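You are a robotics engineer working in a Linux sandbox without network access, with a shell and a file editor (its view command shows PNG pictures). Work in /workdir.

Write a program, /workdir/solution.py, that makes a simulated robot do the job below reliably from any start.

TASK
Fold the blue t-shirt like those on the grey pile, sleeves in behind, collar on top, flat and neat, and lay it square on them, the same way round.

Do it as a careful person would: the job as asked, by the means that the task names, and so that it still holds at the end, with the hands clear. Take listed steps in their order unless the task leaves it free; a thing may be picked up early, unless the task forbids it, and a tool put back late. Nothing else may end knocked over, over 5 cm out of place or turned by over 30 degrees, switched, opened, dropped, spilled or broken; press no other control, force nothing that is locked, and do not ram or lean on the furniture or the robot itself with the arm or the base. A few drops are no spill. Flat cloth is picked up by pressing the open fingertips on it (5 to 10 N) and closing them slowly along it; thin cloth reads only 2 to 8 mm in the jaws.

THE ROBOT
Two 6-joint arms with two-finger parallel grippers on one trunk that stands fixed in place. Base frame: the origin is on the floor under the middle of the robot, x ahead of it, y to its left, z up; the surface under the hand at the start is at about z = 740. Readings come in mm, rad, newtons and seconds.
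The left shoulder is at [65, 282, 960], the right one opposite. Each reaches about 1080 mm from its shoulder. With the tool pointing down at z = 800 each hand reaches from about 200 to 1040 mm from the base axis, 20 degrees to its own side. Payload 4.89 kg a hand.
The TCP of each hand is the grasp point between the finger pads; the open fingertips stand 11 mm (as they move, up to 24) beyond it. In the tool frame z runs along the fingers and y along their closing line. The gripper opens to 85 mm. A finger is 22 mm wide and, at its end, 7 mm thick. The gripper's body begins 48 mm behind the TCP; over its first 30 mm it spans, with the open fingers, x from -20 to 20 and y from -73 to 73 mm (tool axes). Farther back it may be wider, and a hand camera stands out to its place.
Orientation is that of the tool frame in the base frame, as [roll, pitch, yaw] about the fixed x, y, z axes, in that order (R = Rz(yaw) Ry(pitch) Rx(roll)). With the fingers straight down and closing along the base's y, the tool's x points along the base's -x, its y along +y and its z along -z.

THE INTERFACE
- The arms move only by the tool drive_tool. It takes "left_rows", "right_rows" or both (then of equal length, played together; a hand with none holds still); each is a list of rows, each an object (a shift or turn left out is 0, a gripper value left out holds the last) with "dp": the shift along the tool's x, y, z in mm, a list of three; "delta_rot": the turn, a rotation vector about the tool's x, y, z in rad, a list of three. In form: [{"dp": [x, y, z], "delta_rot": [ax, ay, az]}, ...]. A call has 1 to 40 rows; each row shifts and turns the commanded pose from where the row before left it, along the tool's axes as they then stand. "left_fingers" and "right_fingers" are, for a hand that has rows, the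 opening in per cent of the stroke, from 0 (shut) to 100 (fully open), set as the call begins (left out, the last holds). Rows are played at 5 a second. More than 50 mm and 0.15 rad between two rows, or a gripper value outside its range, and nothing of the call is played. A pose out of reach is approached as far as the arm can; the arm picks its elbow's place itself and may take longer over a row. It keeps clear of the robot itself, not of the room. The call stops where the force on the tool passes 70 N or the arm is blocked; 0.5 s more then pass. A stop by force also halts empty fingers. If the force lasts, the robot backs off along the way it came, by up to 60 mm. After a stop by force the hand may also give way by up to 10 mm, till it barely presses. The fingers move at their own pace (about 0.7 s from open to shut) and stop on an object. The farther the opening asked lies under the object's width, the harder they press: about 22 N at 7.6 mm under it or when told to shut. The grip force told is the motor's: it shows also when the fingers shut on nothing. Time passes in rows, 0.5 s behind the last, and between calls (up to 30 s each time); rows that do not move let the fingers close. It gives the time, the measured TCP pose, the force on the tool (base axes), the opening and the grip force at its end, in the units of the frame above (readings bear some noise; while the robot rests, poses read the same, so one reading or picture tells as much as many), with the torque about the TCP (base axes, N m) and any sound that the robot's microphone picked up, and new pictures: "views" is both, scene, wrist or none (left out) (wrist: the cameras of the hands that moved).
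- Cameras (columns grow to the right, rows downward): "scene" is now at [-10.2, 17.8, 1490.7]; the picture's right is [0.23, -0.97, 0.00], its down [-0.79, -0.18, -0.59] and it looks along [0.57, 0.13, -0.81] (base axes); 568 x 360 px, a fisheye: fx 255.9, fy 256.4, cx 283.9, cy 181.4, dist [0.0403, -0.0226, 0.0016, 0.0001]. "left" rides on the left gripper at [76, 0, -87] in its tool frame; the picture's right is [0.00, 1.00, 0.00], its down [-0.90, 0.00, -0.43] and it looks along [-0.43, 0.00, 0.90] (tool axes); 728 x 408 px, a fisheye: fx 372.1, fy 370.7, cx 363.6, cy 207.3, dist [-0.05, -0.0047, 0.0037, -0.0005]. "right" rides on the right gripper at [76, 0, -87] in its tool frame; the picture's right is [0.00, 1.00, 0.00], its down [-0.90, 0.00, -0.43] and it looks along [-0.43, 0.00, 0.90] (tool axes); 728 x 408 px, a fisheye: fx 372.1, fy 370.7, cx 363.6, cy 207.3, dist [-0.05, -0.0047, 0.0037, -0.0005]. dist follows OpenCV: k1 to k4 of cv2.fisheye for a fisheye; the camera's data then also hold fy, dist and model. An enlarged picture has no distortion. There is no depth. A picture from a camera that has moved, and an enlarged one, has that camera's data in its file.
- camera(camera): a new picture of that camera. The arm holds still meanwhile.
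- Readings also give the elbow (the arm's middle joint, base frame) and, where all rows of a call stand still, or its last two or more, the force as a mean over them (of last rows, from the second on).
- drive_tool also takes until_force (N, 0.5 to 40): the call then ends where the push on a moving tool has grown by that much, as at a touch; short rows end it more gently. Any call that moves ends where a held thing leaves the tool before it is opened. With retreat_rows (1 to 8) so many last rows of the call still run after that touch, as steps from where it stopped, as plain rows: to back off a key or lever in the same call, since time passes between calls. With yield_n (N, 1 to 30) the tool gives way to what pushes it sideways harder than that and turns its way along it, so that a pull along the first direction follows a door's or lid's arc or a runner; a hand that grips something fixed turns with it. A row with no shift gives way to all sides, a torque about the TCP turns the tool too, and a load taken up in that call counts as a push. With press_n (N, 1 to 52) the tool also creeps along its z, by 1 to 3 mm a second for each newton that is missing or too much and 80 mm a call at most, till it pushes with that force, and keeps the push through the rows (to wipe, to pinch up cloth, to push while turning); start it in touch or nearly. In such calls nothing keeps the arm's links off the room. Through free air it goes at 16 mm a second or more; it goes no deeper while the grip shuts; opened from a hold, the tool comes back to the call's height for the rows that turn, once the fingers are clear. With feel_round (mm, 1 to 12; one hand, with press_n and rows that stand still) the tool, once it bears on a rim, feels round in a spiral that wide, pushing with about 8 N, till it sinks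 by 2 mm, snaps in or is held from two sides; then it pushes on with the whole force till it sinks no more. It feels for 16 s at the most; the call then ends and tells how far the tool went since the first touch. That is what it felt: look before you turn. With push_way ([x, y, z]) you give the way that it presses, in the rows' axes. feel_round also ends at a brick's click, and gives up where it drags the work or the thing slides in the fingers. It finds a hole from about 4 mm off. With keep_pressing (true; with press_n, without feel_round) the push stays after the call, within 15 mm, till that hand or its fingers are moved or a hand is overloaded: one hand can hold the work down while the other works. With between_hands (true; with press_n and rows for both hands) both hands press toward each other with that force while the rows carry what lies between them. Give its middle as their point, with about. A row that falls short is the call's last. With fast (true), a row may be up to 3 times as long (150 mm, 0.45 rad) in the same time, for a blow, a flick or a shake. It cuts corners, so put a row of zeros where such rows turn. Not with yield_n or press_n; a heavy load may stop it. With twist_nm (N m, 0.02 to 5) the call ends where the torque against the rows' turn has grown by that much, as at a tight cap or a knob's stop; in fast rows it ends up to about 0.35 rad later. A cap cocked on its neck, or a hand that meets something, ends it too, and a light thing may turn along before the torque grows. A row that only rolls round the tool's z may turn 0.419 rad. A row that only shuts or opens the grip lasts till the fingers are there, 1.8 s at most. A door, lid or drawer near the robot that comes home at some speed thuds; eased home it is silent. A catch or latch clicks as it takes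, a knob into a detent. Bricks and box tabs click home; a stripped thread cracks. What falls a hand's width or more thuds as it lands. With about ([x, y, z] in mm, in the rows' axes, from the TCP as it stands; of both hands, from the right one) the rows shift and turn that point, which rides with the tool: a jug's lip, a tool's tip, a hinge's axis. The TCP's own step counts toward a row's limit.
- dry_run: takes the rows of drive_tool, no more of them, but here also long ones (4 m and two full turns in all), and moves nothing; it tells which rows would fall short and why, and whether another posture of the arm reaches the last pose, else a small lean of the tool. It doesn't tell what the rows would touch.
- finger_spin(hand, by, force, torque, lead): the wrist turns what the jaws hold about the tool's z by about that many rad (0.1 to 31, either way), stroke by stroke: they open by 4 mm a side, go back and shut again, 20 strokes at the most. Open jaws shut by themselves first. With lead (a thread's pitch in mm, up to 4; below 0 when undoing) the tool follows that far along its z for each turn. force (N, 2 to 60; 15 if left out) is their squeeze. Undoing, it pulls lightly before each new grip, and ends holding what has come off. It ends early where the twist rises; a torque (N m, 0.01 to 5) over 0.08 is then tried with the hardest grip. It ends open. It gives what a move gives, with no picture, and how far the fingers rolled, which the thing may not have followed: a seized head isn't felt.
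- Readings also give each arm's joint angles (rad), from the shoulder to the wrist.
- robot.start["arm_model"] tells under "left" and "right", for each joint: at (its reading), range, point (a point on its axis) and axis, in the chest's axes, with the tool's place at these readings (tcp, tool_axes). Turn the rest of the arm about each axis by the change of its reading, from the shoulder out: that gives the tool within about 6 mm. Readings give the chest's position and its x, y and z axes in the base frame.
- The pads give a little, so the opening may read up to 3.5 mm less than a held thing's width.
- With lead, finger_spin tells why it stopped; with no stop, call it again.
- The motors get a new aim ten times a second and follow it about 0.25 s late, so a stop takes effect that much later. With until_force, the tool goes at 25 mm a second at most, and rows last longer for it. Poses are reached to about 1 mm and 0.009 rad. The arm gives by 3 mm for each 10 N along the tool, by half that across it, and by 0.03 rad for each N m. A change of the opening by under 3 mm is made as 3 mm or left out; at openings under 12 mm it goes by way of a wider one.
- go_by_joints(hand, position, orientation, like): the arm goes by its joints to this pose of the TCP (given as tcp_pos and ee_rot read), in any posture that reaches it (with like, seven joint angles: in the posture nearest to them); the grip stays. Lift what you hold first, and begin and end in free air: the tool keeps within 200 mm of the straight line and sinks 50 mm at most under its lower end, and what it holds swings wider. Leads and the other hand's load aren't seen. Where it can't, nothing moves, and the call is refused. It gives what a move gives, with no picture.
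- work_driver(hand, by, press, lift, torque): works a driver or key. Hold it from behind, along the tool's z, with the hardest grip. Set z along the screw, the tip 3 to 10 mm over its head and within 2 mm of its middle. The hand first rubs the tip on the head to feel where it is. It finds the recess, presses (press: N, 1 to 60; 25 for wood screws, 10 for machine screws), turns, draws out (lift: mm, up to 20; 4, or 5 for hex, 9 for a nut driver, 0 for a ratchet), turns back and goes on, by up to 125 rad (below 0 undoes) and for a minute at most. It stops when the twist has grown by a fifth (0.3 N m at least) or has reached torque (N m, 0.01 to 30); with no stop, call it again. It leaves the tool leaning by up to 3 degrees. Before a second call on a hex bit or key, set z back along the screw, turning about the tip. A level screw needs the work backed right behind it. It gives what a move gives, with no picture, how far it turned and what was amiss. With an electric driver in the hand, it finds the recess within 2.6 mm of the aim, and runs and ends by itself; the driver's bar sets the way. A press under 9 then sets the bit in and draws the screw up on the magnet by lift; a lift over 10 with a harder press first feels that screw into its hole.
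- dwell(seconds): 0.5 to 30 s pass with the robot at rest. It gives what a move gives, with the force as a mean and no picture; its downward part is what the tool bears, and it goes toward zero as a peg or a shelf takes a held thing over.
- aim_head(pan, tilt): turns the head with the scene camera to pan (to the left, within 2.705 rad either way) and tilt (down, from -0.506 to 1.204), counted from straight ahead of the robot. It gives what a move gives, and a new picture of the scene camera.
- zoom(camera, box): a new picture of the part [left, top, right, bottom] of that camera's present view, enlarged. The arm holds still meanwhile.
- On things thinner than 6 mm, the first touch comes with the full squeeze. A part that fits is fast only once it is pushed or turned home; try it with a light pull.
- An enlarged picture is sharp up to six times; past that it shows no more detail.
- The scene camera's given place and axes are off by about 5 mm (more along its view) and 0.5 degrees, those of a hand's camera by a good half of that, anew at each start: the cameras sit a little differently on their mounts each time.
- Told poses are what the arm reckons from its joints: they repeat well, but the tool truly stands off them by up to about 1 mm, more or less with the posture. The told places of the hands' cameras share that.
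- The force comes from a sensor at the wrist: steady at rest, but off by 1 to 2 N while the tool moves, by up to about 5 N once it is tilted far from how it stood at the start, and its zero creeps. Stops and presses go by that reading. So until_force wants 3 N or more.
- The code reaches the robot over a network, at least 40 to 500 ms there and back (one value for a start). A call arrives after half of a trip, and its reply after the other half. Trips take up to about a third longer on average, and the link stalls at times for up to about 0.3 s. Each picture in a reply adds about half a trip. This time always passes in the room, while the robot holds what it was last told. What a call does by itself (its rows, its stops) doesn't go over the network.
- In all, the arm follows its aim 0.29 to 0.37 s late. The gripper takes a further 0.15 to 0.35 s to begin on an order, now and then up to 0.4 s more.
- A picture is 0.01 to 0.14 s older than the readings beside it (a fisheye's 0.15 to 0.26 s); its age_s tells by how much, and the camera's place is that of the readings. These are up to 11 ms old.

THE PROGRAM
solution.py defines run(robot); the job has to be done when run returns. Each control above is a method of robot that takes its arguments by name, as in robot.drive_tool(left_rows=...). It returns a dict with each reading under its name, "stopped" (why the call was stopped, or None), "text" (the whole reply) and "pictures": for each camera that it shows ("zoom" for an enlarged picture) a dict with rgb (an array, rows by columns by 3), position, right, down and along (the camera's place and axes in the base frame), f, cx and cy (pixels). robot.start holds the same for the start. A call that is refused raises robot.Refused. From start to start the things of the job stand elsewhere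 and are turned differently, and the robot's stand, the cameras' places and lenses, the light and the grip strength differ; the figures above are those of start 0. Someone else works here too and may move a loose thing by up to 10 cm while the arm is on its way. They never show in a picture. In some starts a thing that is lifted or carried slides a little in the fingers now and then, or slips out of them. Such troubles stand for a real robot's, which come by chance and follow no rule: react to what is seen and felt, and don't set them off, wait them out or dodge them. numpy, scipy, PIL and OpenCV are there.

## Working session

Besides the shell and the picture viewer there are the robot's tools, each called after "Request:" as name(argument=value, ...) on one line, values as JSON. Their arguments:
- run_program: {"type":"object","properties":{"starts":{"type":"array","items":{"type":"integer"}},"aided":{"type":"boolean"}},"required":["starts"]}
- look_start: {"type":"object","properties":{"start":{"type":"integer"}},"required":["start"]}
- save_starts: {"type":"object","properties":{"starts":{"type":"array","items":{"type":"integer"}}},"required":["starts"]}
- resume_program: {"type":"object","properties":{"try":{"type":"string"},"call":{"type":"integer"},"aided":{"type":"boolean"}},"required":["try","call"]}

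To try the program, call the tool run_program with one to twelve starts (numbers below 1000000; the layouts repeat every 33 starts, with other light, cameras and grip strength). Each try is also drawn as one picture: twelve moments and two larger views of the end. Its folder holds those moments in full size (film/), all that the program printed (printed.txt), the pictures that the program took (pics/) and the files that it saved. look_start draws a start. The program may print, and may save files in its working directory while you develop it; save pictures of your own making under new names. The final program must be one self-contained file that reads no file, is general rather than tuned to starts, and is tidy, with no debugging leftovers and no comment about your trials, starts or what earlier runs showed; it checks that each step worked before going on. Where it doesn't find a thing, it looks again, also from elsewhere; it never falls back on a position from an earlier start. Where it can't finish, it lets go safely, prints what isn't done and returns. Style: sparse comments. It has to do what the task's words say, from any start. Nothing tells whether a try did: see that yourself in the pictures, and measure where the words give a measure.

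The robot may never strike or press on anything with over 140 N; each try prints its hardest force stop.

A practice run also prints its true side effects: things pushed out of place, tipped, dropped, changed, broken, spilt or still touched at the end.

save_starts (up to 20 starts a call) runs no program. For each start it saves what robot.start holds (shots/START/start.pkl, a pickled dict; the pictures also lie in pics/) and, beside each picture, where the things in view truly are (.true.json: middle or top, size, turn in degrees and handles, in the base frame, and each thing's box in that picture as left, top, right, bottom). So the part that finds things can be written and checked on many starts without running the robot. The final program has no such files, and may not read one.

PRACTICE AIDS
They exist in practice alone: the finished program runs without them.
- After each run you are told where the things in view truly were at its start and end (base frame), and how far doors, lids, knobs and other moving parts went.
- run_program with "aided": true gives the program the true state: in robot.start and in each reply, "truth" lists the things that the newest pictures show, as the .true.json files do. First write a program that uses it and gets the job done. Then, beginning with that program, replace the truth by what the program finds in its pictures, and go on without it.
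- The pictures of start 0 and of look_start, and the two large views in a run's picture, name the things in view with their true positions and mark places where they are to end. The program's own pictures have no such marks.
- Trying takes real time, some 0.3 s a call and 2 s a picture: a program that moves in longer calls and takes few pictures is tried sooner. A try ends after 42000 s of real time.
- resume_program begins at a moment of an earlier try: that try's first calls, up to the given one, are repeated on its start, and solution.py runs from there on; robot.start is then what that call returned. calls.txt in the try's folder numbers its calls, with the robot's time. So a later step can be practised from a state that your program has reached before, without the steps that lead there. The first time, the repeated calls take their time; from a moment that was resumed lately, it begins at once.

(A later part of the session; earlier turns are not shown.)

```bash
cd /workdir; cat dev/vis.py dev/room.py
```

```text
def project(picture, points):
    """Pixel coordinates of base-frame points, and which of them the picture shows."""
    d = np.asarray(points, np.float32) - np.asarray(picture["position"], np.float32)
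    x, y, z = (d @ np.asarray(picture[k], np.float32) for k in ("right", "down", "along"))
    if picture.get("model") == "fisheye":
        r = np.maximum(np.hypot(x, y), 1e-6)
        t = np.arctan2(r, z)
        k1, k2, k3, k4 = (float(k) for k in picture["dist"])
        t2 = t * t
        scale = t * (1 + t2 * (k1 + t2 * (k2 + t2 * (k3 + t2 * k4)))) / r
        ahead = t < 1.0
    else:
        scale = 1 / np.maximum(z, 1.0)
        ahead = z > 1
    u = float(picture["cx"]) + float(picture["f"]) * x * scale
    v = float(picture["cy"]) + float(picture.get("fy", picture["f"])) * y * scale
    rows, columns = picture["rgb"].shape[:2]
    return u, v, ahead & (u > 1) & (v > 1) & (u < columns - 2) & (v < rows - 2)


def disc(radius):
    size = 2 * max(1, int(round(radius))) + 1
    return cv2.getStructuringElement(cv2.MORPH_ELLIPSE, (size, size))


class Plan:
    """A picture seen from straight above on the plane of height z; rows run along x, columns along y."""

    def __init__(self, picture, low, high, z, cell=2.0, balls=None, part=1.0):
        self.low, self.cell, self.z = np.array(low, float), cell, z
        xs, ys = (np.arange(low[i], high[i], cell, dtype=np.float32) for i in (0, 1))
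        self.xy = np.stack(np.meshgrid(xs, ys, indexing="ij"), -1)
        points = np.dstack([self.xy, np.full(self.xy.shape[:2], z, np.float32)])
        u, v, self.seen = project(picture, points)
        if balls is not None:
            rays = points[::4, ::4] - np.asarray(picture["position"], np.float32)
            rays /= np.linalg.norm(rays, axis=2, keepdims=True)
            to = (balls[0] - picture["position"]).astype(np.float32)
            touch = np.sqrt(np.maximum((to**2).sum(1) - (balls[1] + 8)**2, 0))
            hidden = (rays @ to.T > touch).any(2)
            self.seen &= ~hidden.repeat(4, 0).repeat(4, 1)[:len(xs), :len(ys)]
        self.rgb = cv2.remap(picture["rgb"], u, v, cv2.INTER_LINEAR)
        logs = np.log(cv2.GaussianBlur(self.rgb.astype(np.float32), (0, 0), 1.0) + 4)
        yellow = (logs[..., 0] + logs[..., 1]) / 2 - logs[..., 2]
        self.light = logs[..., 1] - (np.percentile(logs[..., 1][self.seen], 88) if self.seen.any() else 0)
        central = np.outer(np.hanning(len(xs)) + 0.1, np.hanning(len(ys)) + 0.1)
        counts, edges = np.histogram(yellow, 120, (-0.3, 0.9), weights=central * (self.seen & (self.light > -0.35)))
        counts = ndimage.gaussian_filter1d(counts * 1.0, 1.5)
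        # The walls and the tub are bright too, but less yellow than the table top.
        peaks = (counts == ndimage.maximum_filter1d(counts, 5)) & (counts >= 0.3 * counts.max())
        table = edges[np.flatnonzero(peaks[:np.argmax(counts) + 12])[-1]]
        self.seen &= v < part * len(picture["rgb"])
        # Yellowness against the table top: about -0.2 on the grey shirts and -0.5 on the blue one.
        self.tint = np.where(self.seen, yellow - table, 0)

    def index(self, xy):
        return (np.asarray(xy) - self.low) / self.cell

    def read(self, layer, xy):
        index = np.moveaxis(self.index(xy), -1, 0)
        values = ndimage.map_coordinates(layer, index.reshape(2, -1), order=1, mode="nearest", output=float)
        return values.reshape(index.shape[1:])

    def patch(self, mask, thin, least):
        """The largest connected part of the mask, without threads and holes, if it has the least area."""
        labels, count = ndimage.label(cv2.morphologyEx(mask.astype(np.uint8), cv2.MORPH_OPEN, disc(thin / self.cell)))
        sizes = np.bincount(labels.ravel())[1:]
        if not count or sizes.max() * self.cell**2 < least:
            return None
        return ndimage.binary_fill_holes(labels == 1 + np.argmax(sizes))

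    def blue(self, least=8000):
        core = (self.tint < -0.33) & (self.light < -0.3)
        rim = cv2.dilate(core.astype(np.uint8), disc(8 / self.cell)).astype(bool) & (self.tint < -0.25)
        mask = self.patch(rim, 3, least)
        return None if mask is None else Shape(self, mask)

    def grey(self):
        mask = self.patch((self.tint < -0.1) & (self.tint > -0.28) & (self.light < -0.3), 9, 15000)
        return None if mask is None else Shape(self, mask)

    def filled(self, points):
        mask = np.zeros(self.seen.shape, np.uint8)
        return cv2.fillConvexPoly(mask, cv2.convexHull(self.index(points)[:, ::-1].round().astype(np.int32)), 1) > 0

    def distance(self, mask):
        """Signed distance from the mask."""
        out, inside = (cv2.distanceTransform(m.astype(np.uint8), cv2.DIST_L2, 5) for m in (~mask, mask))
        return np.minimum(out - inside, 1000) * self.cell


def resampled(polygon, step):
    """Points and outward normals at even steps round a polygon."""
    ring = np.vstack([polygon, polygon[:1]])
    if np.sum(ring[:-1, 0] * ring[1:, 1] - ring[1:, 0] * ring[:-1, 1]) < 0:
        ring = ring[::-1]
    run = np.r_[0, np.cumsum(np.linalg.norm(np.diff(ring, axis=0), axis=1))]
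    points = np.stack([np.interp(np.arange(0, run[-1], step), run, ring[:, i]) for i in (0, 1)], 1)
    tangents = np.roll(points, -2, 0) - np.roll(points, 2, 0)
    return points, tangents[:, ::-1] * [1, -1] / np.maximum(np.linalg.norm(tangents, axis=1, keepdims=True), 1e-6)


class Shape:
    """A silhouette on a plan, with those parts of its outline that are real edges."""

    STEP = 4.0

    def __init__(self, plan, mask):
        self.plan, self.mask = plan, mask
        self.inside = plan.xy[mask]
        self.area, self.centre = mask.sum() * plan.cell**2, self.inside.mean(0)
        ring = max(cv2.findContours(mask.astype(np.uint8), cv2.RETR_EXTERNAL, cv2.CHAIN_APPROX_NONE)[0], key=len)
        ring = ndimage.gaussian_filter1d(ring[:, 0, ::-1] * plan.cell + plan.low, 1.2, axis=0, mode="wrap")
        points, normals = resampled(ring, self.STEP)
        real = plan.read(np.pad(plan.seen[2:-2, 2:-2], 2).astype(np.float32), points + 6 * normals) > 0.99
        self.points, self.normals = (points + plan.cell / 2 * normals)[real], normals[real]

    def sharpness(self, points, radius=50):
        kernel = disc(radius / self.plan.cell).astype(np.float32)
        return 1 - 2 * self.plan.read(cv2.filter2D(self.mask.astype(np.float32), -1, kernel / kernel.sum()), points)

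    def inward(self, tip, radius=50):
        return unit(self.inside[np.linalg.norm(self.inside - tip, axis=1) < radius].mean(0) - tip)

    def ends(self):
        apart = spatial.distance.cdist(self.points, self.points)
        return self.points[list(np.unravel_index(np.argmax(apart), apart.shape))]

    def tip(self, xy, outward, within):
        """The point near xy that stands out farthest; None where no such edge shows."""
        d = self.points - xy
        near = (np.linalg.norm(d, axis=1) < within) & (self.normals @ outward > 0.3)
        return self.points[near][np.argmax((d @ outward - 0.3 * np.abs(d @ across(outward)))[near])] if near.any() else None

    def edge(self, xy, direction, within=45):
        """How far beyond xy the edge that faces the direction lies; nan where there is none."""
        d = self.points - xy
        near = (np.abs(d @ across(direction)) < 9) & (np.abs(d @ direction) < within) & (self.normals @ direction > 0.3)
        return float(np.median(d[near] @ direction)) if near.any() else np.nan


def votes(model, normals, weights, shape, angle, cell=8.0):
    """The shift at which most of the turned model lies on the outline, and its count."""
    i, j = np.nonzero(spun(normals, angle) @ shape.normals[::2].T > 0.97)
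    if not len(i):
        return 0.0, np.zeros(2)
    shifts = shape.points[::2][j] - spun(model, angle)[i]
    low = shifts.min(0)
    bins = ((shifts - low) / cell).astype(int)
    size = bins.max(0) + 1
    counts = np.bincount(bins[:, 0] * size[1] + bins[:, 1], weights[i], minlength=size.prod()).reshape(size).astype(np.float32)
    counts = cv2.GaussianBlur(counts, (0, 0), 0.9, borderType=cv2.BORDER_CONSTANT)
    return float(counts.max()), low + (np.array(np.unravel_index(counts.argmax(), counts.shape)) + 0.5) * cell


def settle(model, normals, shape, shift, angle, turning=True):
    """Draws the model onto the outline; gives its shift, its angle and each point's distance from it."""
    tree = spatial.cKDTree(np.hstack([shape.points, 25 * shape.normals]))
    for scale in (16, 12, 9, 7, 5, 5, 5):
        p, n = spun(model, angle), spun(normals, angle)
        gap, j = tree.query(np.hstack([p + shift, 25 * n]))
        weight = 1 / (1 + (gap / scale)**2)**2
        rows = np.c_[n, turning * (p[:, 0] * n[:, 1] - p[:, 1] * n[:, 0]) / 300]
        miss = np.sum((shape.points[j] - p - shift) * n, axis=1)
        step = np.linalg.solve(rows.T * weight @ rows + 3 * np.eye(3), rows.T @ (weight * miss))
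        shift, angle = shift + step[:2], angle + step[2] / 300
    return shift, angle, tree.query(np.hstack([spun(model, angle) + shift, 25 * spun(normals, angle)]))[0]


def first_rim(coords, profile, seed, direction):
    """Where the table's wooden rim first shows on a tint profile, going out from the seed."""
    order = np.flatnonzero(direction * (coords - seed) > 0)[::direction]
    rise = profile[order] - ndimage.median_filter(profile[order], 25, origin=12, mode="nearest")
    hits = np.flatnonzero((rise > 0.04) & (profile[order] > 0.04))
    return float(coords[order[hits[0]]]) + 12 * direction if len(hits) else None


def table_edges(plan, seed):
    xs, ys = plan.xy[:, 0, 0], plan.xy[0, :, 1]
    band = np.percentile(plan.tint[:, np.abs(ys - seed[1]) < 400], 70, axis=1)
    return first_rim(xs, band, seed[0], -1), first_rim(xs, band, seed[0], 1)


def table_end(plan, seed):
    return first_rim(plan.xy[0, :, 1], np.percentile(plan.tint[15:-22], 70, axis=0), seed, -1)


class Place:
    """Where a folded shirt lies: its middle and the direction of its collar end."""

    def __init__(self, centre, collar):
        self.centre, self.collar = centre, collar

    def at(self, aside, along):
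        return self.centre + np.multiply.outer(along, self.collar) + np.multiply.outer(aside, across(self.collar))

    def own(self, xy):
        """How far points lie aside and along from the middle."""
        return (xy - self.centre) @ across(self.collar), (xy - self.centre) @ self.collar

    def corners(self):
        return self.at(np.array([1, 1, -1, -1]) * WIDTH / 2, np.array([1, -1, -1, 1]) * (FOLDED / 2 - 8))

    def moved(self, by):
        return Place(self.centre + by, self.collar)


class Folded(Place):
    """The place, width and length of a silhouette that is about rectangular."""

    def __init__(self, shape, collar=None):
        turns = np.exp(4j * np.arctan2(shape.normals[:, 1], shape.normals[:, 0]))
        mean = turns.mean()
        for _ in range(2):
            mean = turns[np.abs(np.angle(turns / mean)) < 0.9].mean()
        axes = [way(np.angle(mean) / 4 + k * np.pi / 2) for k in range(4)]
        ends = [self.extent(shape, a) for a in axes]
        centre = axes[0] * (ends[0] - ends[2]) / 2 + axes[1] * (ends[1] - ends[3]) / 2
        first = int(ends[1] + ends[3] > ends[0] + ends[2])
        k = max((first, first + 2), key=lambda k: self.neck(shape, centre, axes[k])) if collar is None else int(np.argmax(axes @ collar))
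        self.collar, self.notch, self.shape = axes[k], self.neck(shape, centre, axes[k]), shape
        self.width = ends[k - 1] + ends[k - 3]
        # The neck points stand out beyond the rest of the collar end.
        top, bottom = ends[k] + 17, -ends[k - 2]
        self.length = top - bottom
        self.centre = centre + self.collar * ((top + bottom) / 2 - centre @ self.collar)

    @staticmethod
    def extent(shape, axis):
        facing = shape.normals @ axis > 0.8
        return float(np.median(shape.points[facing] @ axis)) if facing.any() else float(np.max(shape.points @ axis))

    @staticmethod
    def neck(shape, centre, axis):
        along, aside = (shape.points - centre) @ axis, np.abs((shape.points - centre) @ across(axis))
        middle, points, shoulders = (along[(aside >= a) & (aside < b)].max(initial=0) for a, b in ((0, 25), (55, 95), (115, 135)))
        return points - (middle + shoulders) / 2

    def like_pile(self):
        return abs(self.width - WIDTH) < 40 and abs(self.length - FOLDED) < 45 and self.shape.area > 0.8 * WIDTH * FOLDED

    def fault(self, widths, lengths):
        """What keeps the silhouette from being a neat folded shirt with a size in these ranges, if anything."""
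        aside, along = self.own(self.shape.points)
        neck = (along > self.length / 2 - 45) & (np.abs(aside) < 105)
        peaks = [aside[part][np.argmax(along[part])] for part in (neck & (aside > 20), neck & (aside < -20)) if part.any()]
        log('   folded', self.centre.round(), self.collar, 'size', round(self.width), round(self.length), 'ext', round(np.ptp(aside)), round(np.ptp(along)),
            'fill', round(self.shape.area / np.ptp(aside) / np.ptp(along), 3), 'notch', round(self.notch), 'peaks', np.round(peaks))
        if not (widths[0] < np.ptp(aside) < widths[1] and lengths[0] < np.ptp(along) < lengths[1]):
            return "its size is off"
        if self.shape.area < 0.84 * np.ptp(aside) * np.ptp(along):
            return "it is not square"
        if self.notch < 4 or len(peaks) < 2 or abs(sum(peaks)) > 50 or peaks[0] - peaks[1] < 105:
            return "its collar does not show in the middle"
        return None


# Half of the flat shirt's outline: down from the neck points, and aside from its middle.
HALF = np.array([[24, 0], [22, 25], [15, 52], [0, 75], [22, 100], [58, 205], [159, 370], [298, 298], [281, 252], [690, 245], [690, 0]], float)
OUTLINE = np.vstack([HALF, HALF[-2:0:-1] * [1, -1]])
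LENGTH = HALF[-1, 0]
STATIONS = np.arange(80.0, 660.0, 38.0)


class Pattern:
    """The flat shirt's outline, laid on a silhouette where it fits best."""

    MODEL, NORMALS = resampled(OUTLINE, 6.0)
    # The neck and the sleeves' ends tell more than the long straight edges do.
    WEIGHTS = np.select([MODEL[:, 0] < 32, np.abs(MODEL[:, 1]) > 260, MODEL[:, 0] < 290], [3.0, 1.6, 1.0], 0.6)

    def __init__(self, shape, near, guess=None):
        self.shape, self.near = shape, near
        if guess is None:
            angles = np.radians(np.arange(0, 360, 3))
            found = [votes(self.MODEL[::2], self.NORMALS[::2], self.WEIGHTS[::2], shape, a) for a in angles]
            counts = np.array([f[0] for f in found])
            peaks = np.flatnonzero(counts == ndimage.maximum_filter1d(counts, 5, mode="wrap"))
            guesses = [(found[k][1], angles[k]) for k in peaks[np.argsort(-counts[peaks])][:8]]
        else:
            guesses = [(guess.origin, guess.angle)]
        fits = [settle(self.MODEL, self.NORMALS, shape, *g) for g in guesses]
        self.origin, self.angle, self.gaps = best = max(fits, key=self.merit)
        self.down, self.quality, self.shown = way(self.angle), self.merit(best), self.on_table(best)

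    def on_table(self, fit):
        return (spun(self.MODEL, fit[1]) + fit[0])[:, 0] > self.near + 10

    def merit(self, fit):
        sample = spun(self.shape.inside[::len(self.shape.inside) // 300 + 1] - fit[0], -fit[1])
        outside = np.mean([cv2.pointPolygonTest(OUTLINE.astype(np.float32), tuple(map(float, p)), True) < -15 for p in sample])
        return np.average(np.where(self.on_table(fit), fit[2] < 11, 0.25), weights=self.WEIGHTS) - 0.5 * outside

    def at(self, down, aside):
        return self.origin + spun(np.stack(np.broadcast_arrays(down, aside), -1), self.angle)

    def share(self, down=(-9, 999), aside=(-999, 999), within=12, overhang=False):
        """How much of that part of the outline shows in the silhouette or, if that is allowed, hangs over the table's edge."""
        d, a = self.MODEL.T
        good = np.where(self.shown, self.gaps < within, overhang)
        return float(np.mean(good[(d > down[0]) & (d < down[1]) & (a > min(aside)) & (a < max(aside))]))

    def lies_open(self, side):
        """Whether that side lies flat from the neck to the shoulder and round the hem corner."""
        parts = (((0, 62), (70, 185), 16), ((680, 999), (90, 235), 32), ((400, 660), (230, 270), 22))
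        return all(self.share(down, np.multiply(aside, side), within, True) > 0.7 for down, aside, within in parts)

    def widths(self, side):
        """How far the silhouette reaches to that side, from the shoulder down to the hem."""
        down, aside = spun(self.shape.points - self.origin, -self.angle).T
        return np.array([np.max(side * aside[np.abs(down - d) < 20], initial=0) for d in STATIONS])

    def neck_seam(self, picture):
        """How clearly the picture shows the deep neck seam that only the front has."""
        down, aside = np.mgrid[0:200, -130:130]
        u, v, _ = project(picture, np.dstack([self.at(down, aside), np.full(down.shape, self.shape.plan.z)]))
        grey = np.log(cv2.remap(picture["rgb"], u, v, cv2.INTER_CUBIC).mean(2, dtype=np.float32) + 4)
        lines = cv2.GaussianBlur(grey, (0, 0), 3.0) - cv2.GaussianBlur(grey, (0, 0), 1.0)
        lines = np.clip(lines / (1.5 * np.median(np.abs(lines[60:])) + 1e-6), -2, 3)
        t, wide, deep, skew = np.meshgrid(np.linspace(-1.05, 1.05, 60), np.arange(70, 92, 3), np.arange(62, 106, 1.5),
                                          np.arange(-24, 25, 3), indexing="ij")
        curves = [10 + deep * np.cos(t), 130 + wide * np.sin(t) + skew * np.cos(t)]
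        return float(ndimage.map_coordinates(lines, curves, order=1).mean(0).max())


    """A step did not go as planned, and a new look has to decide what comes next."""


class Hopeless(Exception):
    """The job cannot be finished."""


class Room:
    """What the head camera tells about the table and the things on it."""

    def __init__(self, robot, body):
        self.robot, self.body = robot, body
        self.error = np.zeros(2)
        self.near = self.far = self.right = self.pile = self.plan = None
        self.other = False

    def picture(self, reply, camera="scene"):
        picture = reply["pictures"][camera]
        return dict(picture, position=np.asarray(picture["position"], float) + at(self.error, 0))

    def hidden(self):
        return tuple(map(np.concatenate, zip(*(self.body.balls(h, self.body.now[h]) for h in HANDS))))

    def survey(self):
        """Finds the blue shirt, turns the head to it and finds the table's edges."""
        pan = self.robot.start["head pan, tilt"][0]
        for pan in (pan, 0.0, -0.6, 0.6):
            scene = self.picture(self.robot.aim_head(pan=float(pan), tilt=0.87))
            shirt = Plan(scene, (150, -1300), (1350, 1300), TABLE, 4.0, self.hidden()).blue()
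            if shirt is None:
                continue
            pan = heading(shirt.centre + [100, -30])
            scene = self.picture(self.robot.aim_head(pan=float(pan), tilt=0.87))
            plan = Plan(scene, shirt.centre - [520, 600], shirt.centre + [600, 600], TABLE, 4.0, self.hidden())
            near, far = table_edges(plan, shirt.centre)
            if self.near is None and near is not None and far is not None and far - near > 450:
                self.near, self.far, self.middle = near, far, float(shirt.centre[1])
                plan = Plan(scene, (near, self.middle - 1150), (far + 30, self.middle + 300), TABLE, 4.0, self.hidden())
                self.right = table_end(plan, self.middle - 550) or self.middle - 720
            if self.near is not None:
                return scene
        raise Hopeless("the blue shirt or the table was not found")

    def whole(self, z):
        return Plan(self.scene, (self.near, self.middle - 950), (self.far + 30, self.middle + 950), z, 4.0, self.hidden())

    def close(self, points, z, margin=70):
        """An enlarged plan of the place that the points cover."""
        low, high = points.min(0) - margin, points.max(0) + margin
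        ring = points[cv2.convexHull(points.astype(np.float32), returnPoints=False)[:, 0]]
        ring = (ring[:, None] + margin * way(np.arange(8) * np.pi / 4).T).reshape(-1, 2)
        u, v, _ = project(self.scene, np.c_[ring, np.full(len(ring), z)])
        rows, columns = self.scene["rgb"].shape[:2]
        box = [max(0, u.min()), max(0, v.min()), min(columns - 1, u.max()), min(rows - 1, v.max())]
        self.zoom = self.picture(self.robot.zoom(camera="scene", box=[int(c) for c in box]), "zoom")
        return Plan(self.zoom, (max(low[0], self.near), low[1]), high, z, 2.0, self.hidden())

    def update(self, scene):
        self.scene = scene
        plan = self.plan = self.whole(PILE_TOP - 17)
        self.grey = plan.grey()
        pile = np.zeros(plan.seen.shape, bool) if self.grey is None else self.grey.mask
        self.from_pile = plan.distance(pile if self.pile is None else pile | plan.filled(self.pile.corners()))
        high = self.whole(TUB_TOP - 5)
        cloth = cv2.dilate((high.tint < -0.13).astype(np.uint8) & (high.light < -0.4), disc(7)) > 0
        other = (ndimage.uniform_filter(high.tint, 3) < -0.036) & ~cloth & (high.xy[..., 0] < self.far - 125)
        other = (other | (self.other & (cloth | ~high.seen))) & (self.from_pile > 12)
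        self.other = cv2.morphologyEx(other.astype(np.uint8), cv2.MORPH_OPEN, disc(7)) > 0
        # The wall shows through behind the tub, so its far part is taken as continued.
        self.from_other = plan.distance(ndimage.maximum_filter1d(self.other, 21, axis=0, origin=10)) - 10

    def clearance(self, xy):
        return np.minimum(self.plan.read(self.from_pile, xy), self.plan.read(self.from_other, xy))

    def ground(self, xy):
        return PILE_TOP if self.plan.read(self.from_pile, xy) < 0 else TABLE

    def off_walls(self, centres, radii, margin=8.0):
        if self.right is None:
            return True
        x, y = centres[:, 0], centres[:, 1]
        return not np.any((x + radii > self.far - margin) | ((y - radii < self.right + margin) & (x > 250)))

    def clear(self, centres, radii, pile=True):
        """Whether the balls keep off the walls, the table and what stands on it."""
        under = centres[:, 2] - radii
        if not self.off_walls(centres, radii, 18.0) or under.min() < TABLE + 2:
            return False
        for layer, top in ((self.from_other, TUB_TOP + 4), (self.from_pile, PILE_TOP + 4))[:1 + pile]:
            low = under < top
            if low.any() and np.any(self.plan.read(layer, centres[low, :2]) < radii[low]):
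                return False
        return True
```

```bash
cd /workdir; cat dev/prim.py dev/pile.py
```

```text
# A place to pinch, the heading of the closing line, the play in that heading, and for a point of cloth its direction.
Spot = namedtuple("Spot", "xy line slack outward", defaults=(0.0, None))


class Hands:
    """Moves of one hand or both, checked against the reach, the room and each other."""

    PARKED = {"left": pose([420, 380, 1270], 0.0), "right": pose([380, -330, 1270], 0.0)}
    HOVER, INSET = 210.0, 21.0
    LEANS = np.array([[0, 0]] + [0.15 * k * way(a) for k in range(1, 10) for a in np.arange(12) * np.pi / 6])
    PITCHES = np.arange(-12, 13) * 0.1

    def __init__(self, robot):
        self.robot = robot
        self.body = Body(robot)
        self.room = Room(robot, self.body)
        self.holding = set()
        self.doubts = self.misses = 0

    def fits(self, hand, v, spare=12.0):
        return self.body.reaches(hand, v, spare) and self.room.clear(*self.body.balls(hand, v))

    def apart(self, poses, by=12.0):
        return len(poses) < 2 or self.body.gap(poses) > by

    def free(self, legs, start=None):
        paths = self.body.paths(legs, start)
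        poses = [dict(zip(paths, each)) for each in zip(*paths.values())]
        return all(all(self.fits(h, v, 2.0) for h, v in p.items()) and self.apart(p, 5.0) for p in poses)

    def held(self, hand, tip, yaw, before=(0.0, 0.0), roll=None):
        """Poses that have the fingertips at tip, each with its cost and its balls, from those that lean least.

        With roll, the lean about the closing line stays at that, so that the cloth is not twisted in its own plane.
        """
        if roll is None:
            poses = tipped(tip, yaw, spun(self.LEANS, self.body.arms[hand].bearing(tip)))
        else:
            poses = tipped(tip, yaw, roll * way(yaw) + np.outer(self.PITCHES, across(way(yaw))))
            poses[:, 3] -= roll * self.PITCHES / 2
        costs = np.linalg.norm(poses[:, 4:], axis=1) + 0.6 * np.linalg.norm(poses[:, 4:] - before, axis=1)
        for k in sorted(np.flatnonzero(self.body.reaches(hand, poses)), key=costs.take)[:40]:
            balls = self.body.balls(hand, poses[k])
            if self.room.clear(*balls):
                yield costs[k], poses[k], balls

    def poses(self, places, height, yaws, before=None, rolls=None):
        """Poses for fingertips at these places, leaning away from each other as far as they must."""
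        for count in (1, 30):
            options = [list(islice(self.held(h, at(xy, TABLE + height), yaws[h], before[h][4:] if before else (0, 0), rolls and rolls[h]), count))
                       for h, xy in places.items()]
            if not all(options):
                break
            for choice in sorted(product(*options), key=lambda each: sum(c[0] + c[0]**2 for c in each)):
                if len(choice) < 2 or between(choice[0][2], choice[1][2]) > 15:
                    return {h: c[1] for h, c in zip(places, choice)}
        return None

    def legs(self, yaws, *ways, rolls=None):
        """Turns (fingertip places, height, twist, leg options) into legs; None if one is out of reach."""
        legs = []
        for places, height, twist, options in ways:
            poses = self.poses(places, height, {h: yaws[h] + twist for h in places}, legs[-1] if legs else None, rolls)
            if poses is None:
                return None
            legs.append(dict(poses, **options))
        return legs

    def pinching(self, hand, spot, opening=42.0, above=5.0):
        """Poses on the spot that have both fingertips level, the best first."""
        own = self.body.arms[hand].bearing(spot.xy)
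        prefer = own + 0.4 * SIDE[hand]
        ground = self.room.ground(spot.xy)
        options = []
        for off in np.arange(-6, 7) * 0.26:
            for yaw in own + wrap(spot.line + off + np.array([-0.5, 0.5]) * np.pi - own):
                fingers = spot.xy + np.outer([-1, 1], across(way(yaw))) * (opening / 2 + 4)
                if abs(off) > spot.slack or abs(yaw - own) > 2.8 or fingers[:, 0].min() < self.room.near + 4:
                    continue
                if ground > TABLE or self.room.clearance(fingers).min() > 6:
                    options += [(abs(off) + 0.8 * abs(lean) + 0.2 * abs(yaw - prefer), yaw, lean) for lean in np.arange(-6, 7) * 0.12]
        for _, yaw, lean in sorted(options):
            v = tipped(at(spot.xy, ground + above + 11 * abs(np.sin(lean))), yaw, lean * way(yaw), opening)
            if self.fits(hand, v, 8.0) and self.fits(hand, v + [0, 0, 50, 0, 0, 0], 2.0):
                yield v

    def grips(self, spots, **how):
        """The ways to pinch all spots at once, each as the poses over them and on them."""
        options = [list(enumerate(islice(self.pinching(h, spot, **how), 20))) for h, spot in spots.items()]
        for choice in sorted(product(*options), key=lambda each: sum(rank for rank, _ in each)):
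            low = {h: v for h, (_, v) in zip(spots, choice)}
            hover = self.apart(low) and self.poses({h: s.xy for h, s in spots.items()}, self.HOVER, {h: v[3] for h, v in low.items()}, low)
            if hover and self.free([hover], raised(low, 50)):
                yield hover, low

    def go(self, *legs, **options):
        b = self.body
        paths = b.paths(legs)
        if len(paths) == 1:
            self.make_way(paths)
        if not all(self.room.off_walls(*b.balls(h, v), 0.0) for h, path in paths.items() for v in path):
            raise Again("the way is not clear")
        if not b.play(paths, **options) and "until_force" not in options:
            raise Again(b.state["stopped"] or "the hands fell short")
        if any(b.read(h, "gripper_width") < 0.7 for h in self.holding):
            self.misses += 1
            raise Again("the shirt slipped from the fingers")

    def make_way(self, paths):
        b = self.body
        (hand, path), = paths.items()
        idle = other(hand)
        for out in (0, 120, 240, 360):
            v = b.now[idle] + [0, out * SIDE[idle], out / 4, 0, 0, 0]
            if min(b.gap({hand: p, idle: v}) for p in path) > 35:
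                break
        if out and idle not in self.holding and self.fits(idle, v):
            b.play(b.paths([{idle: v}]))

    def park(self, *legs, **options):
        """Takes both hands out of the head camera's view; returns its picture."""
        b = self.body
        if b.play(b.paths([*legs, self.PARKED]), views="scene", **options):
            return self.room.picture(b.state)
        for hand in ("right", "left", "right"):
            if not b.play(b.paths([{hand: self.PARKED[hand]}])):
                b.play(b.paths([{hand: b.now[hand] + [0, 120 * SIDE[hand], 60, 0, 0, 0], "speed": 200}]))
        return self.room.picture(self.robot.camera(camera="scene"))

    def pinch(self, spots, grip, shape, opening=42.0):
        """Pinches the cloth after checking its place with the hand cameras; returns the fingertips' places."""
        b, (hover, low) = self.body, grip
        self.go(hover, {"rows": 1}, views="wrist", **{h + "_fingers": opening / 0.85 for h in low})
        shifts = {h: self.misplaced(b.state["pictures"][h], shape, spot) for h, spot in spots.items()}
        self.doubts = self.doubts + 1 if any(s is None for s in shifts.values()) else 0
        if self.doubts % 2:
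            raise Again("the shirt is not where it was seen")
        low = {h: v if shifts[h] is None else v + [*shifts[h], 0, 0, 0, 0] for h, v in low.items()}
        if not all(self.fits(h, v, 0.0) for h, v in low.items()):
            low = next(self.grips({h: s._replace(xy=s.xy + low[h][:2] - grip[1][h][:2]) for h, s in spots.items()}, opening=opening), grip)[1]
        flat = [s for h, s in shifts.items() if s is not None and spots[h].outward is None]
        if flat:
            self.room.error += np.mean(flat, 0)
        self.go(dict(raised(low, 78), speed=400), dict(low, speed=50))
        still = lambda rows: dict({h: b.now[h] for h in low}, rows=rows)
        for _ in range(3):
            self.go(still(3), press_n=V['press'])
            if all(b.read(h, "force")[2] > 3 for h in low):
                break
        else:
            raise Again("the fingertips do not bear on the cloth")
        self.holding = set(low)
        shut = {h + "_fingers": 0 for h in low}
        self.go(still(4), press_n=V['press'], **shut)
        held = {h: b.tip(h)[:2] for h in low}
        # Shut again clear of the table, the fingers take a firmer hold.
        self.go(raised({h: b.now[h] for h in low}, 6), {"rows": 1}, **shut)
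        return held

    def misplaced(self, picture, shape, spot):
        """By how much the spot has to shift, as a hand camera sees the cloth; None if it looks different."""
        seen = Plan(picture, spot.xy - 400, spot.xy + 400, shape.plan.z, part=0.56).blue(400)
        if seen is None:
            return None
        if spot.outward is not None:
            tip = seen.tip(spot.xy, spot.outward, 75)
            shift = None if tip is None else tip + (self.INSET + 8 * (self.misses % 3)) * seen.inward(tip) - spot.xy
            log('   tip', shift)
            return shift
        near = np.argsort(np.linalg.norm(seen.points - spot.xy, axis=1))[:220]
        if len(near) < 12:
            return np.zeros(2)
        shift, _, gaps = settle(seen.points[near], seen.normals[near], shape, np.zeros(2), 0.0, turning=False)
        log('   reg', -shift, len(gaps), np.mean(gaps < 9).round(2))
        return -shift if np.mean(gaps < 9) > 0.45 and np.linalg.norm(shift) < 32 else None

    def let_go(self, opening=32.0):
        here = {h: self.body.now[h] for h in self.holding}
        self.holding = set()
        up = {h: self.lifted(h, v, 130) for h, v in here.items()}
        return self.park(dict(here, rows=3), dict(raised(here, 30), speed=150), up, **{h + "_fingers": opening / 0.85 for h in here})

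    def lifted(self, hand, v, by):
        """The pose that much higher, drawn in where it would be out of reach."""
        inward = -way(self.body.arms[hand].bearing(v))
        for back in range(0, 200, 20):
            up = v + [*(back * inward), by, 0, 0, 0]
            if self.body.reaches(hand, up, 4.0):
                return up
        return v + [0, 0, by, 0, 0, 0]


class PileHandler(Hands):
    """Finds the grey pile, slides it to where it is needed and puts it back."""

    def __init__(self, robot):
        super().__init__(robot)
        self.home = None
        self.overlay = np.zeros(2)

    def overhead(self, place, z):
        """A plan of the place from a hand's camera; None where no hand gets above it."""
        hands = HANDS if place.centre[1] > 0 else HANDS[::-1]
        for height, hand, back, side in product((420, 340), hands, (90, 30, 150), (1, -1)):
            yaw = heading(place.collar) + side * SIDE[hand] * np.pi / 2
            over = self.poses({hand: place.centre - back * way(yaw)}, height, {hand: yaw})
            if over and np.linalg.norm(over[hand][4:]) < 0.5:
                self.go(over, {"rows": 2}, views="wrist", **{hand + "_fingers": 100})
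                return Plan(self.body.state["pictures"][hand], place.centre - 300, place.centre + 300, z)
        return None

    def see_pile(self, place):
        """The pile as a hand camera sees it near that place; None where it does not show whole."""
        for _ in range(2):
            plan = self.overhead(place, PILE_TOP - 7)
            grey = plan and plan.grey()
            if grey is None:
                return None
            pile = Folded(grey, self.home and self.home.collar)
            log('   pile', pile.centre, pile.collar, round(pile.width), round(pile.length), round(pile.notch))
            if pile.like_pile() and np.linalg.norm(pile.centre - place.centre) < 45:
                return pile
            if np.linalg.norm(grey.centre - place.centre) < 15:
                break
            place = Place(grey.centre, pile.collar if pile.like_pile() else place.collar)
        return None

    def find_pile(self):
        room = self.room
        guesses = [[room.near + 260, room.middle + dy] for dy in (-450, -700, 450)]
        for xy in guesses if room.grey is None else [room.grey.centre] + guesses:
            self.home = room.pile = self.see_pile(Place(np.array(xy), way(0)))
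            if room.pile:
                return
        raise Hopeless("the grey pile was not found")

    def check_pile(self):
        """Measures the pile anew; where someone else has moved it, that is its place from now on."""
        pile = self.see_pile(self.room.pile)
        if pile:
            shift = pile.centre - self.room.pile.centre
            self.home = self.home.moved(shift) if np.linalg.norm(shift) > 30 else self.home
            self.room.pile = pile
        return pile

    def plan_push(self, pile, shift, laden):
        """Legs that push the pile along one of its axes with both open fingertips; leaning, they pass under a shirt on top."""
        b, ahead, by = self.body, unit(shift), np.linalg.norm(shift)
        side = pile.centre - ahead * np.interp(ahead @ pile.collar, [-1, 0, 1], [FOLDED / 2 - 14, WIDTH / 2, FOLDED / 2 - 6])
        for lean, hand, turn in product((0.6, 0.4, 0.2, 0) if laden else (0.2, 0, 0.4, -0.25, -0.5), HANDS[::-1], (np.pi, 0)):
            own = b.arms[hand].bearing(side)
            yaw = own + wrap(heading(ahead) + turn - own)
            tip = lambda d, z: tipped(at(side + (d - 11 * np.cos(lean)) * ahead, TABLE + z + 11 * abs(lean)), yaw, lean * ahead, 85.0)
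            legs = [{hand: tip(-36, 150)}, {hand: tip(-36, 7), "speed": 250}, {hand: tip(by, 7), "speed": 110},
                    {hand: tip(by - 30, 7), "speed": 200}, {hand: tip(by - 45, 150), "speed": 300}]
            path = np.array(b.paths(legs[1:], legs[0])[hand])
            wrists = path[:, :3] - Arm.HAND * frame(path)[..., 2]
            if abs(yaw - own) < 2.8 and b.reaches(hand, path, 8.0).all() and wrists[:, 0].min() > 240:
                if all(self.room.clear(*b.balls(hand, v), pile=False) for v in path[::2]):
                    return hand, legs
        return None

    def pushes(self, pile, goal, laden):
        """The shifts that take the pile to the goal, in an order that the hands can manage; None if there is none."""
        aside, along = pile.own(goal)
        shifts = [s for s in (along * pile.collar, aside * across(pile.collar)) if np.linalg.norm(s) > 19]
        shifts.sort(key=np.linalg.norm)
        for order in (shifts[::-1], shifts):
            stops = [pile.moved(sum(order[:k], np.zeros(2))) for k in range(len(order) + 1)]
            if all(self.stands(stop) for stop in stops[1:]) and all(self.plan_push(*step, laden) for step in zip(stops, order)):
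                return order
        return None

    def stands(self, pile):
        room, corners = self.room, pile.corners()
        rim = (corners + np.roll(corners, 1, 0)) / 2
        return (pile.centre[0] > room.near + 95 and corners[:, 0].max() < room.far - 20 and corners[:, 1].min() > room.right + 20
                and room.plan.read(room.from_other, np.vstack([corners, rim])).min() > 15)

    def can_slide(self, goal):
        """Whether the pile can go there, and home again with the shirt on it."""
        pile = self.room.pile
        return self.pushes(pile, goal, False) is not None and self.pushes(Place(goal, pile.collar), self.home.centre, True) is not None

    def slide(self, goal, laden=False):
        """Pushes the pile to the goal; returns whether it got there."""
        room = self.room
        for _ in range(4):
            shifts = self.pushes(room.pile, goal, laden)
            if not shifts:
                break
            hand, legs = self.plan_push(room.pile, shifts[0], laden)
            log('   push', hand, shifts[0].round(), 'lean', legs[0][hand][4:])
            self.go({**self.PARKED, **legs[0]}, **{hand + "_fingers": 100})
            self.go(*legs[1:])
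            room.pile = room.pile.moved(shifts[0])
            room.pile = (self.see_stack() if laden else self.see_pile(room.pile)) or room.pile
        return np.linalg.norm(room.pile.centre - goal) < 35

    def see_stack(self):
        """The pile's place, told by a folded shirt that covers it."""
        plan = self.overhead(self.room.pile, PILE_TOP + 8)
        shirt = plan and plan.blue()
        stack = shirt and Folded(shirt, self.room.pile.collar)
        return Place(stack.centre - self.overlay, self.room.pile.collar) if stack and stack.like_pile() else None

    def make_room(self, laden):
        """Slides the pile aside where it leaves too little of the table for the flat shirt."""
        room, home = self.room, self.home
        ys = home.centre[1] + np.arange(0, 1200, 10)
        taken = room.plan.read(room.from_other, np.c_[np.full(len(ys), room.near + 420), ys]) < 0
        lack = V['gap'] - (ys[taken].min(initial=ys[-1]) - home.corners()[:, 1].max())
        goals = [home.at(-by, 0) for by in np.arange(lack, 35, -20)]
        goal = next((g for g in goals if self.can_slide(g)), home.centre)
        log('   lack', round(lack), 'goal', goal.round())
        if np.linalg.norm(goal - room.pile.centre) > 40:
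            self.slide(goal, laden)

    def strain(self, centres, collar, farthest):
        """How far beyond their easy reach the hands have to go to lay a folded shirt at these places."""
        reaches = [np.linalg.norm(Place(centres, collar).at(70 * SIDE[h], along) - self.body.arms[h].base[:2], axis=-1)
                   for h in HANDS for along in (-160, 200)]
        return sum(np.maximum(r - farthest, 0) + np.maximum(370 - r, 0) for r in reaches)

    def within_reach(self, shirt=None):
        """The place nearest to its own where both hands can work over the pile, clear of the shirt."""
        home = self.home
        aside, along = (g.ravel() for g in np.meshgrid(np.arange(-100, 620, 20), np.arange(-180, 1, 20)))
        goals = home.at(aside, along)
        cost = self.strain(goals, home.collar, 930) + 0.15 * np.abs(aside) + 0.25 * np.abs(along) + 25 * (along < 0)
        cost += 10 * (np.linalg.norm(goals - self.room.pile.centre, axis=1) > 14)
        for goal in goals[np.argsort(cost)][:150]:
            place = Place(goal, home.collar)
            if (shirt is None or self.room.plan.read(self.swept(place), shirt.points).min() > 12) and self.can_slide(goal):
                return place
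        raise Hopeless("the pile cannot be brought within reach")

    def swept(self, place):
        """The distance from what the pile passes over on its way to that place."""
        pile, plan = self.room.pile, self.room.plan
        aside, along = pile.own(place.centre)
        return plan.distance(plan.filled(np.vstack([pile.moved(pile.at(a, b) - pile.centre).corners() for a in (0, aside) for b in (0, along)])))
```

```bash
cd /workdir; sed -n 1,250p dev/job.py
```

```text
class Job(PileHandler):
    # Distances from an arm's base between which a hand can pinch upright, and up to which it can leaning.
    NEAREST, UPRIGHT, LEANING = 335.0, 885.0, 995.0

    def __init__(self, robot):
        super().__init__(robot)
        self.shirt = self.collar = None
        # Where a true corner of the shirt is known to lie, and whether the shirt lies in a line between two.
        self.corner, self.lined = None, False
        self.sides = self.thin = 0

    def look(self, scene=None, z=TABLE + 3):
        room = self.room
        room.update(self.park() if scene is None else scene)
        shirt = room.whole(z).blue()
        if shirt is None:
            room.update(room.survey())
            shirt = room.whole(z).blue()
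        self.shirt = shirt and room.close(shirt.inside, z).blue()
        if self.shirt is None:
            raise Hopeless("the blue shirt is not to be seen on the table")
        snap(self, 'look')

    def shows_front(self, pattern):
        self.room.close(pattern.at(np.array([0, 0, 200, 200]), np.array([-130, 130, 130, -130])), TABLE, 10)
        score = pattern.neck_seam(self.room.zoom)
        log('   seam', round(score, 2))
        return score > 0.75

    def point(self, tip):
        inward = self.shirt.inward(tip)
        return Spot(tip + self.INSET * inward, heading(across(inward)), np.pi / 2, -inward)

    def line_out(self, corner):
        """Hangs the shirt from a corner, or else from any point, and lays it in a line."""
        shirt = self.shirt
        merit = 40 * np.minimum(shirt.normals @ unit(-shirt.centre) + 0.3, 0) + 70 * shirt.sharpness(shirt.points)
        if corner is not None:
            merit -= np.linalg.norm(shirt.points - corner, axis=1)
        lines = {h: self.plan_line(h) for h in HANDS}
        for tip in shirt.points[np.argsort(-merit)[12 * self.misses::3]]:
            for hand in sorted((h for h in HANDS if lines[h]), key=lambda h: SIDE[h] * (-150 - tip[1])):
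                spots = {hand: self.point(tip)}
                for grip in self.grips(spots, above=8.0):
                    self.pinch(spots, grip, shirt)
                    self.lay_line(hand, lines[hand])
                    self.lined = corner is not None and np.linalg.norm(tip - corner) < 70
                    return
        raise Hopeless("the shirt lies out of reach")

    def lay_line(self, hand, legs):
        """The point that hangs lowest is a true corner, and it ends the line."""
        self.go({hand: self.lifted(hand, self.body.now[hand], 90), "speed": 250}, *legs)
        end = self.body.tip(hand)[:2]
        self.look(self.let_go())
        self.corner = self.shirt.points[np.argmax(np.linalg.norm(self.shirt.points - end, axis=1))]

    def plan_line(self, hand):
        room, length = self.room, 660.0
        xs, ys = np.arange(max(room.near + 150, 400), room.near + 350, 30), room.middle + np.arange(-300, 400, 25)
        middles = np.stack(np.meshgrid(xs, ys), -1).reshape(-1, 2)
        clearance = room.clearance(middles[:, None] + np.outer(np.linspace(-1, 1, 15), [0, length / 2 + 40])).min(1)
        cost = 0.1 * np.abs(middles - [room.near + 190, room.middle + 60]) @ [1, 0.5] - np.minimum(clearance, 80)
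        for middle in middles[np.argsort(cost)][:60]:
            ends = {h: middle + [0, SIDE[h] * length / 2] for h in HANDS}
            if not any(self.grips({h: Spot(xy, 0.0, 0.6) for h, xy in ends.items()})):
                continue
            for first, last in ((ends[hand], ends[other(hand)]), (ends[other(hand)], ends[hand])):
                legs = self.legs({hand: self.body.arms[hand].bearing(middle)}, ({hand: first}, 720, 0, {"speed": 550}),
                                 ({hand: first}, 720, 0, {"rows": 2}), ({hand: last + 0.12 * (first - last)}, 60, 0, {"speed": 450}),
                                 ({hand: last}, 10, 0, {"speed": 300}))
                if legs:
                    return legs
        return None

    def placements(self, holds, marks, aim):
        """Places on the table for two hands, the best first.

        Holds and marks lie ahead and to the left of a common middle, which should be near x = aim. A mark also
        has the clearance that it needs and may name the hand that has to reach it, from no farther than its last number.
        """
        room = self.room
        middles = np.stack(np.meshgrid(np.arange(aim - 180, aim + 181, 15), room.middle + np.arange(-350, 450, 10)), -1).reshape(-1, 2)
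        found = []
        for angle in np.arange(-3, 4) * 0.06:
            cost = 0.15 * np.abs(middles[:, 0] - aim) + 90 * abs(angle)
            margin = np.full(len(middles), 40.0)
            for ahead, left, need, hand, reach in marks:
                xy = middles + spun([ahead, left], angle)
                spare = room.clearance(xy) - need
                margin = np.minimum(margin, spare)
                cost += 1.5 * np.maximum(-spare, 0) + 2 * np.maximum(xy[:, 0] - room.far + (95 if hand else 20), 0)
                cost += 2 * np.maximum(room.near + need + 15 - xy[:, 0], 0)
                if hand:
                    r = np.linalg.norm(xy - self.body.arms[hand].base[:2], axis=1)
                    cost += 0.4 * np.maximum(r - reach + 70, 0)
                    cost += 2 * (np.maximum(r - reach, 0) + np.maximum(self.NEAREST - r, 0) + np.maximum(room.right + 150 - xy[:, 1], 0))
            cost -= 0.4 * margin
            found += [(cost[k], {h: middles[k] + spun(holds[h], angle) for h in HANDS}) for k in np.argsort(cost)[2 * np.arange(16)**2]]
        return sorted(found, key=lambda each: each[0])

    def lay_out(self, spots, places, hang, going=1, span=None, longest=None):
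        """Hangs the shirt from two spots and lays it down going away from the robot (1) or toward it (-1).

        With longest, the hands first draw the cloth taut. Returns whether there was a way to do it.
        """
        b = self.body

        def plan(low, held, span, widths):
            yaws = {h: low[h][3] - heading(held["left"] - held["right"]) for h in HANDS}
            for cost, ends in places(span):
                along, middle = unit(ends["left"] - ends["right"]), (ends["left"] + ends["right"]) / 2
                pair = lambda back, width: {h: middle + going * back * across(along) + SIDE[h] * width / 2 * along for h in HANDS}
                twist = heading(along)
                down = self.legs(yaws, (pair(90, span), 55, twist, {"speed": 400}), (pair(0, span), 8, twist, {"speed": 200}))
                for back in np.arange(min(hang + 70, middle[0] - 250 if going > 0 else 999), hang - 170, -30) if down else ():
                    up = self.legs(yaws, (pair(back, widths[-1]), hang + 30, twist, {"speed": 500}))
                    if up:
                        up.insert(0, dict(up[0], **{h: up[0][h] + [*(SIDE[h] * (widths[0] - widths[-1]) / 2 * along), 0, 0, 0, 0] for h in HANDS}))
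                    if up and self.free(up + down, up[0]):
                        log('   lay', going, round(cost), *ends.values(), 'back', round(back), 'lean', *[np.hypot(*l[h][4:]).round(1) for l in up + down for h in HANDS])
                        return up, down
            return None

        def first_plan(low, held):
            apart = np.linalg.norm(held["left"] - held["right"])
            return plan(low, held, span, (min(apart, span) - 20, longest)) if longest else plan(low, held, apart + 4, (apart + 4,))

        for grip in islice(self.grips(spots, above=8.0 if longest else 5.0), 3):
            planned = first_plan(grip[1], {h: s.xy for h, s in spots.items()})
            if planned:
                break
        else:
            return False
        held = self.pinch(spots, grip, self.shirt)
        low = dict(b.now)
        up, down = first_plan(low, held) or planned
        self.go(dict({h: self.lifted(h, low[h], 80) for h in HANDS}, speed=250), up[0])
        if longest:
            self.go(dict(up[1], speed=60), until_force=V['stretch'])
            span = np.linalg.norm(b.tip("left") - b.tip("right")) - 10
            log('   span', round(span))
            planned = plan(low, held, span, (span,))
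            if planned is None:
                raise Again("no room to lay the shirt")
            up, down = planned
        self.go(up[0], {"rows": 1}, *down)
        self.look(self.let_go())
        return True

    def by_ends(self):
        """Spreads a shirt that lies in a line from its two ends."""
        def places(span):
            holds = {h: (0, SIDE[h] * span / 2) for h in HANDS}
            marks = [(*holds[h], 50, h, self.LEANING) for h in HANDS]
            marks += [(-back, a, 20, None, 0) for back, wide in ((0, 150), (220, 250), (450, 130)) for a in (-wide, wide)]
            return self.placements(holds, marks, np.clip(self.room.near + 490, 780, self.room.far - 100))

        ends = sorted(self.shirt.ends(), key=lambda xy: -xy[1])
        if ends[0][1] - ends[1][1] < 450 or not self.lay_out(dict(zip(HANDS, map(self.point, ends))), places, 490, 1, 770, 860):
            return False
        ends = self.shirt.ends()
        self.corner = ends[np.argmax(self.shirt.sharpness(ends))]
        return True

    def by_side(self, pattern, side, shoulder, hem, flip, open_side):
        """Lays the shirt across the table from two spots on one side; what lies beyond them ends under it unless it flips."""
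        holds = spun(np.array([shoulder.xy, hem.xy]) - pattern.origin, -pattern.angle) * [1, side]
        if hem.outward is not None:
            holds[1] = LENGTH - 22, 212
        order = HANDS if shoulder.xy[1] > hem.xy[1] else HANDS[::-1]
        for top, bottom in (order, order[::-1])[:1 + (abs(pattern.down[1]) < 0.5)]:
            going = side * SIDE[top] * (-1 if flip else 1)

            def places(span):
                middle = holds.mean(0)
                spot = lambda down, aside: (going * (aside - middle[1]), SIDE[bottom] * (down - middle[0]) * span / np.linalg.norm(holds[1] - holds[0]))
                marks = [(*spot(*xy), 32, h, self.LEANING) for h, xy in zip((top, bottom), holds)]
                marks += [(*spot(d, a), 32, h, self.UPRIGHT + 40) for h, d in ((top, 55), (bottom, 672)) for a in open_side]
                marks += [(*spot(d, a), 3, None, 0) for d, a in ((0, 75), (0, -75), (LENGTH, 143), (LENGTH, -220), *product((200, 450, LENGTH), (-100, 60)))]
                centre = max(self.room.near + (300 if going > 0 else 230), 540)
                return self.placements({top: spot(*holds[0]), bottom: spot(*holds[1])}, marks, centre + going * middle[1])

            stretch = {} if hem.outward is None else {"span": np.linalg.norm(holds[1] - holds[0]), "longest": 680}
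            log('   side', side, 'flip', flip, 'top', top, 'going', going, holds.round().tolist())
            if self.lay_out({top: shoulder, bottom: hem}, places, holds[0, 1] + 370, going, **stretch):
                return True
        return False

    def lay_again(self, pattern, flip):
        """Takes the better side by its shoulder and its hem corner, which lets the other side fall open."""
        for side in sorted((1, -1), key=lambda s: -pattern.share(aside=(75 * s, 400 * s))):
            corner = pattern.at(LENGTH, 245 * side)
            tip = self.shirt.tip(corner, unit(corner - pattern.at(400, 0)), 130)
            for aside in (185, 150, 230) if tip is not None else ():
                if pattern.share((0, 150), (side * (aside - 35), side * (aside + 35))) > 0.8:
                    xy = pattern.at(np.interp(aside, HALF[3:7, 1], HALF[3:7, 0]), side * aside)
                    xy = xy - pattern.down * (np.nan_to_num(self.shirt.edge(xy, -pattern.down)) - 24)
                    hem = self.point(tip)
                    line = heading(across(hem.xy - xy))
                    if self.by_side(pattern, side, Spot(xy, line, 1.1), hem._replace(line=line), flip, (-143, -215)):
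                        return True
        return False

    def fold_line(self, pattern, asides):
        """The spots on a lengthwise fold line next to the shoulder and to the hem."""
        spots = []
        for down, aside, out, inset in ((33, asides[0], -1, 22), (LENGTH, asides[1], 1, V['hem'])):
            xy = pattern.at(down, aside)
            insets = np.arange(inset, 110, 8)
            line = xy + np.outer(np.nan_to_num(self.shirt.edge(xy, out * pattern.down)) - insets, out * pattern.down)
            room = np.minimum(*(self.room.clearance(line + s * across(pattern.down)) for s in (-36, 36)))
            spots.append(Spot(line[np.argmax(room > 26)], pattern.angle + np.pi / 2))
        return spots

    def fold_first(self, pattern):
        """Lifts the shirt by the fold line of a side that lies open and lays it with that side under it."""
        for side in sorted((1, -1), key=lambda s: -pattern.at(345, 200 * s)[0]):
            if pattern.lies_open(side) and self.by_side(pattern, side, *self.fold_line(pattern, [side * (STRIP / 2 + V['take'])] * 2), False, (-STRIP / 2,)):
                return True
        return False

    def tuck(self, spots, toward, rise, above, shifts=(0,), opening=42.0):
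        """Folds under: pinches the fold line at both ends, lifts it till the flap hangs and brings it back."""
        lead = V['lead']

        def plan(low, held, shift):
            taut = {h: xy + V['taut'] * unit(xy - held[other(h)]) for h, xy in held.items()}
            by = lambda d: {h: xy + d * toward for h, xy in taut.items()}
            legs = self.legs({h: low[h][3] for h in HANDS}, (by(20), 30, 0, {"speed": 150}), (by(rise + 10 - shift), rise, 0, {"speed": 300}),
                             (by(rise + 10 - shift), rise, 0, {"rows": 2}), (by(rise - 20 - lead - shift), rise - 25, 0, {"speed": 200}),
                             (by(45 - lead - shift), 45, 0, {"speed": V['down']}), (by(V['end'] - shift), above + 3, 0, {"speed": 110}))
            return legs if legs and self.free(legs, low) else None

        order = HANDS if spots[0].xy[1] > spots[1].xy[1] else HANDS[::-1]
        for shift, hands in product(shifts, (order, order[::-1])):
            both = dict(zip(hands, spots))
            for grip in islice(self.grips(both, opening=opening, above=above), 6):
                legs = plan(grip[1], {h: s.xy for h, s in both.items()}, shift)
                if legs:
                    log('   tuck', *[s.xy for s in spots], hands, shift)
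                    held = self.pinch(both, grip, self.shirt, opening)
                    legs = plan(self.body.now, held, shift) or legs
                    self.go(*legs[:3], views="scene")
                    self.go(*legs[3:])
                    return self.let_go()
        return None
```

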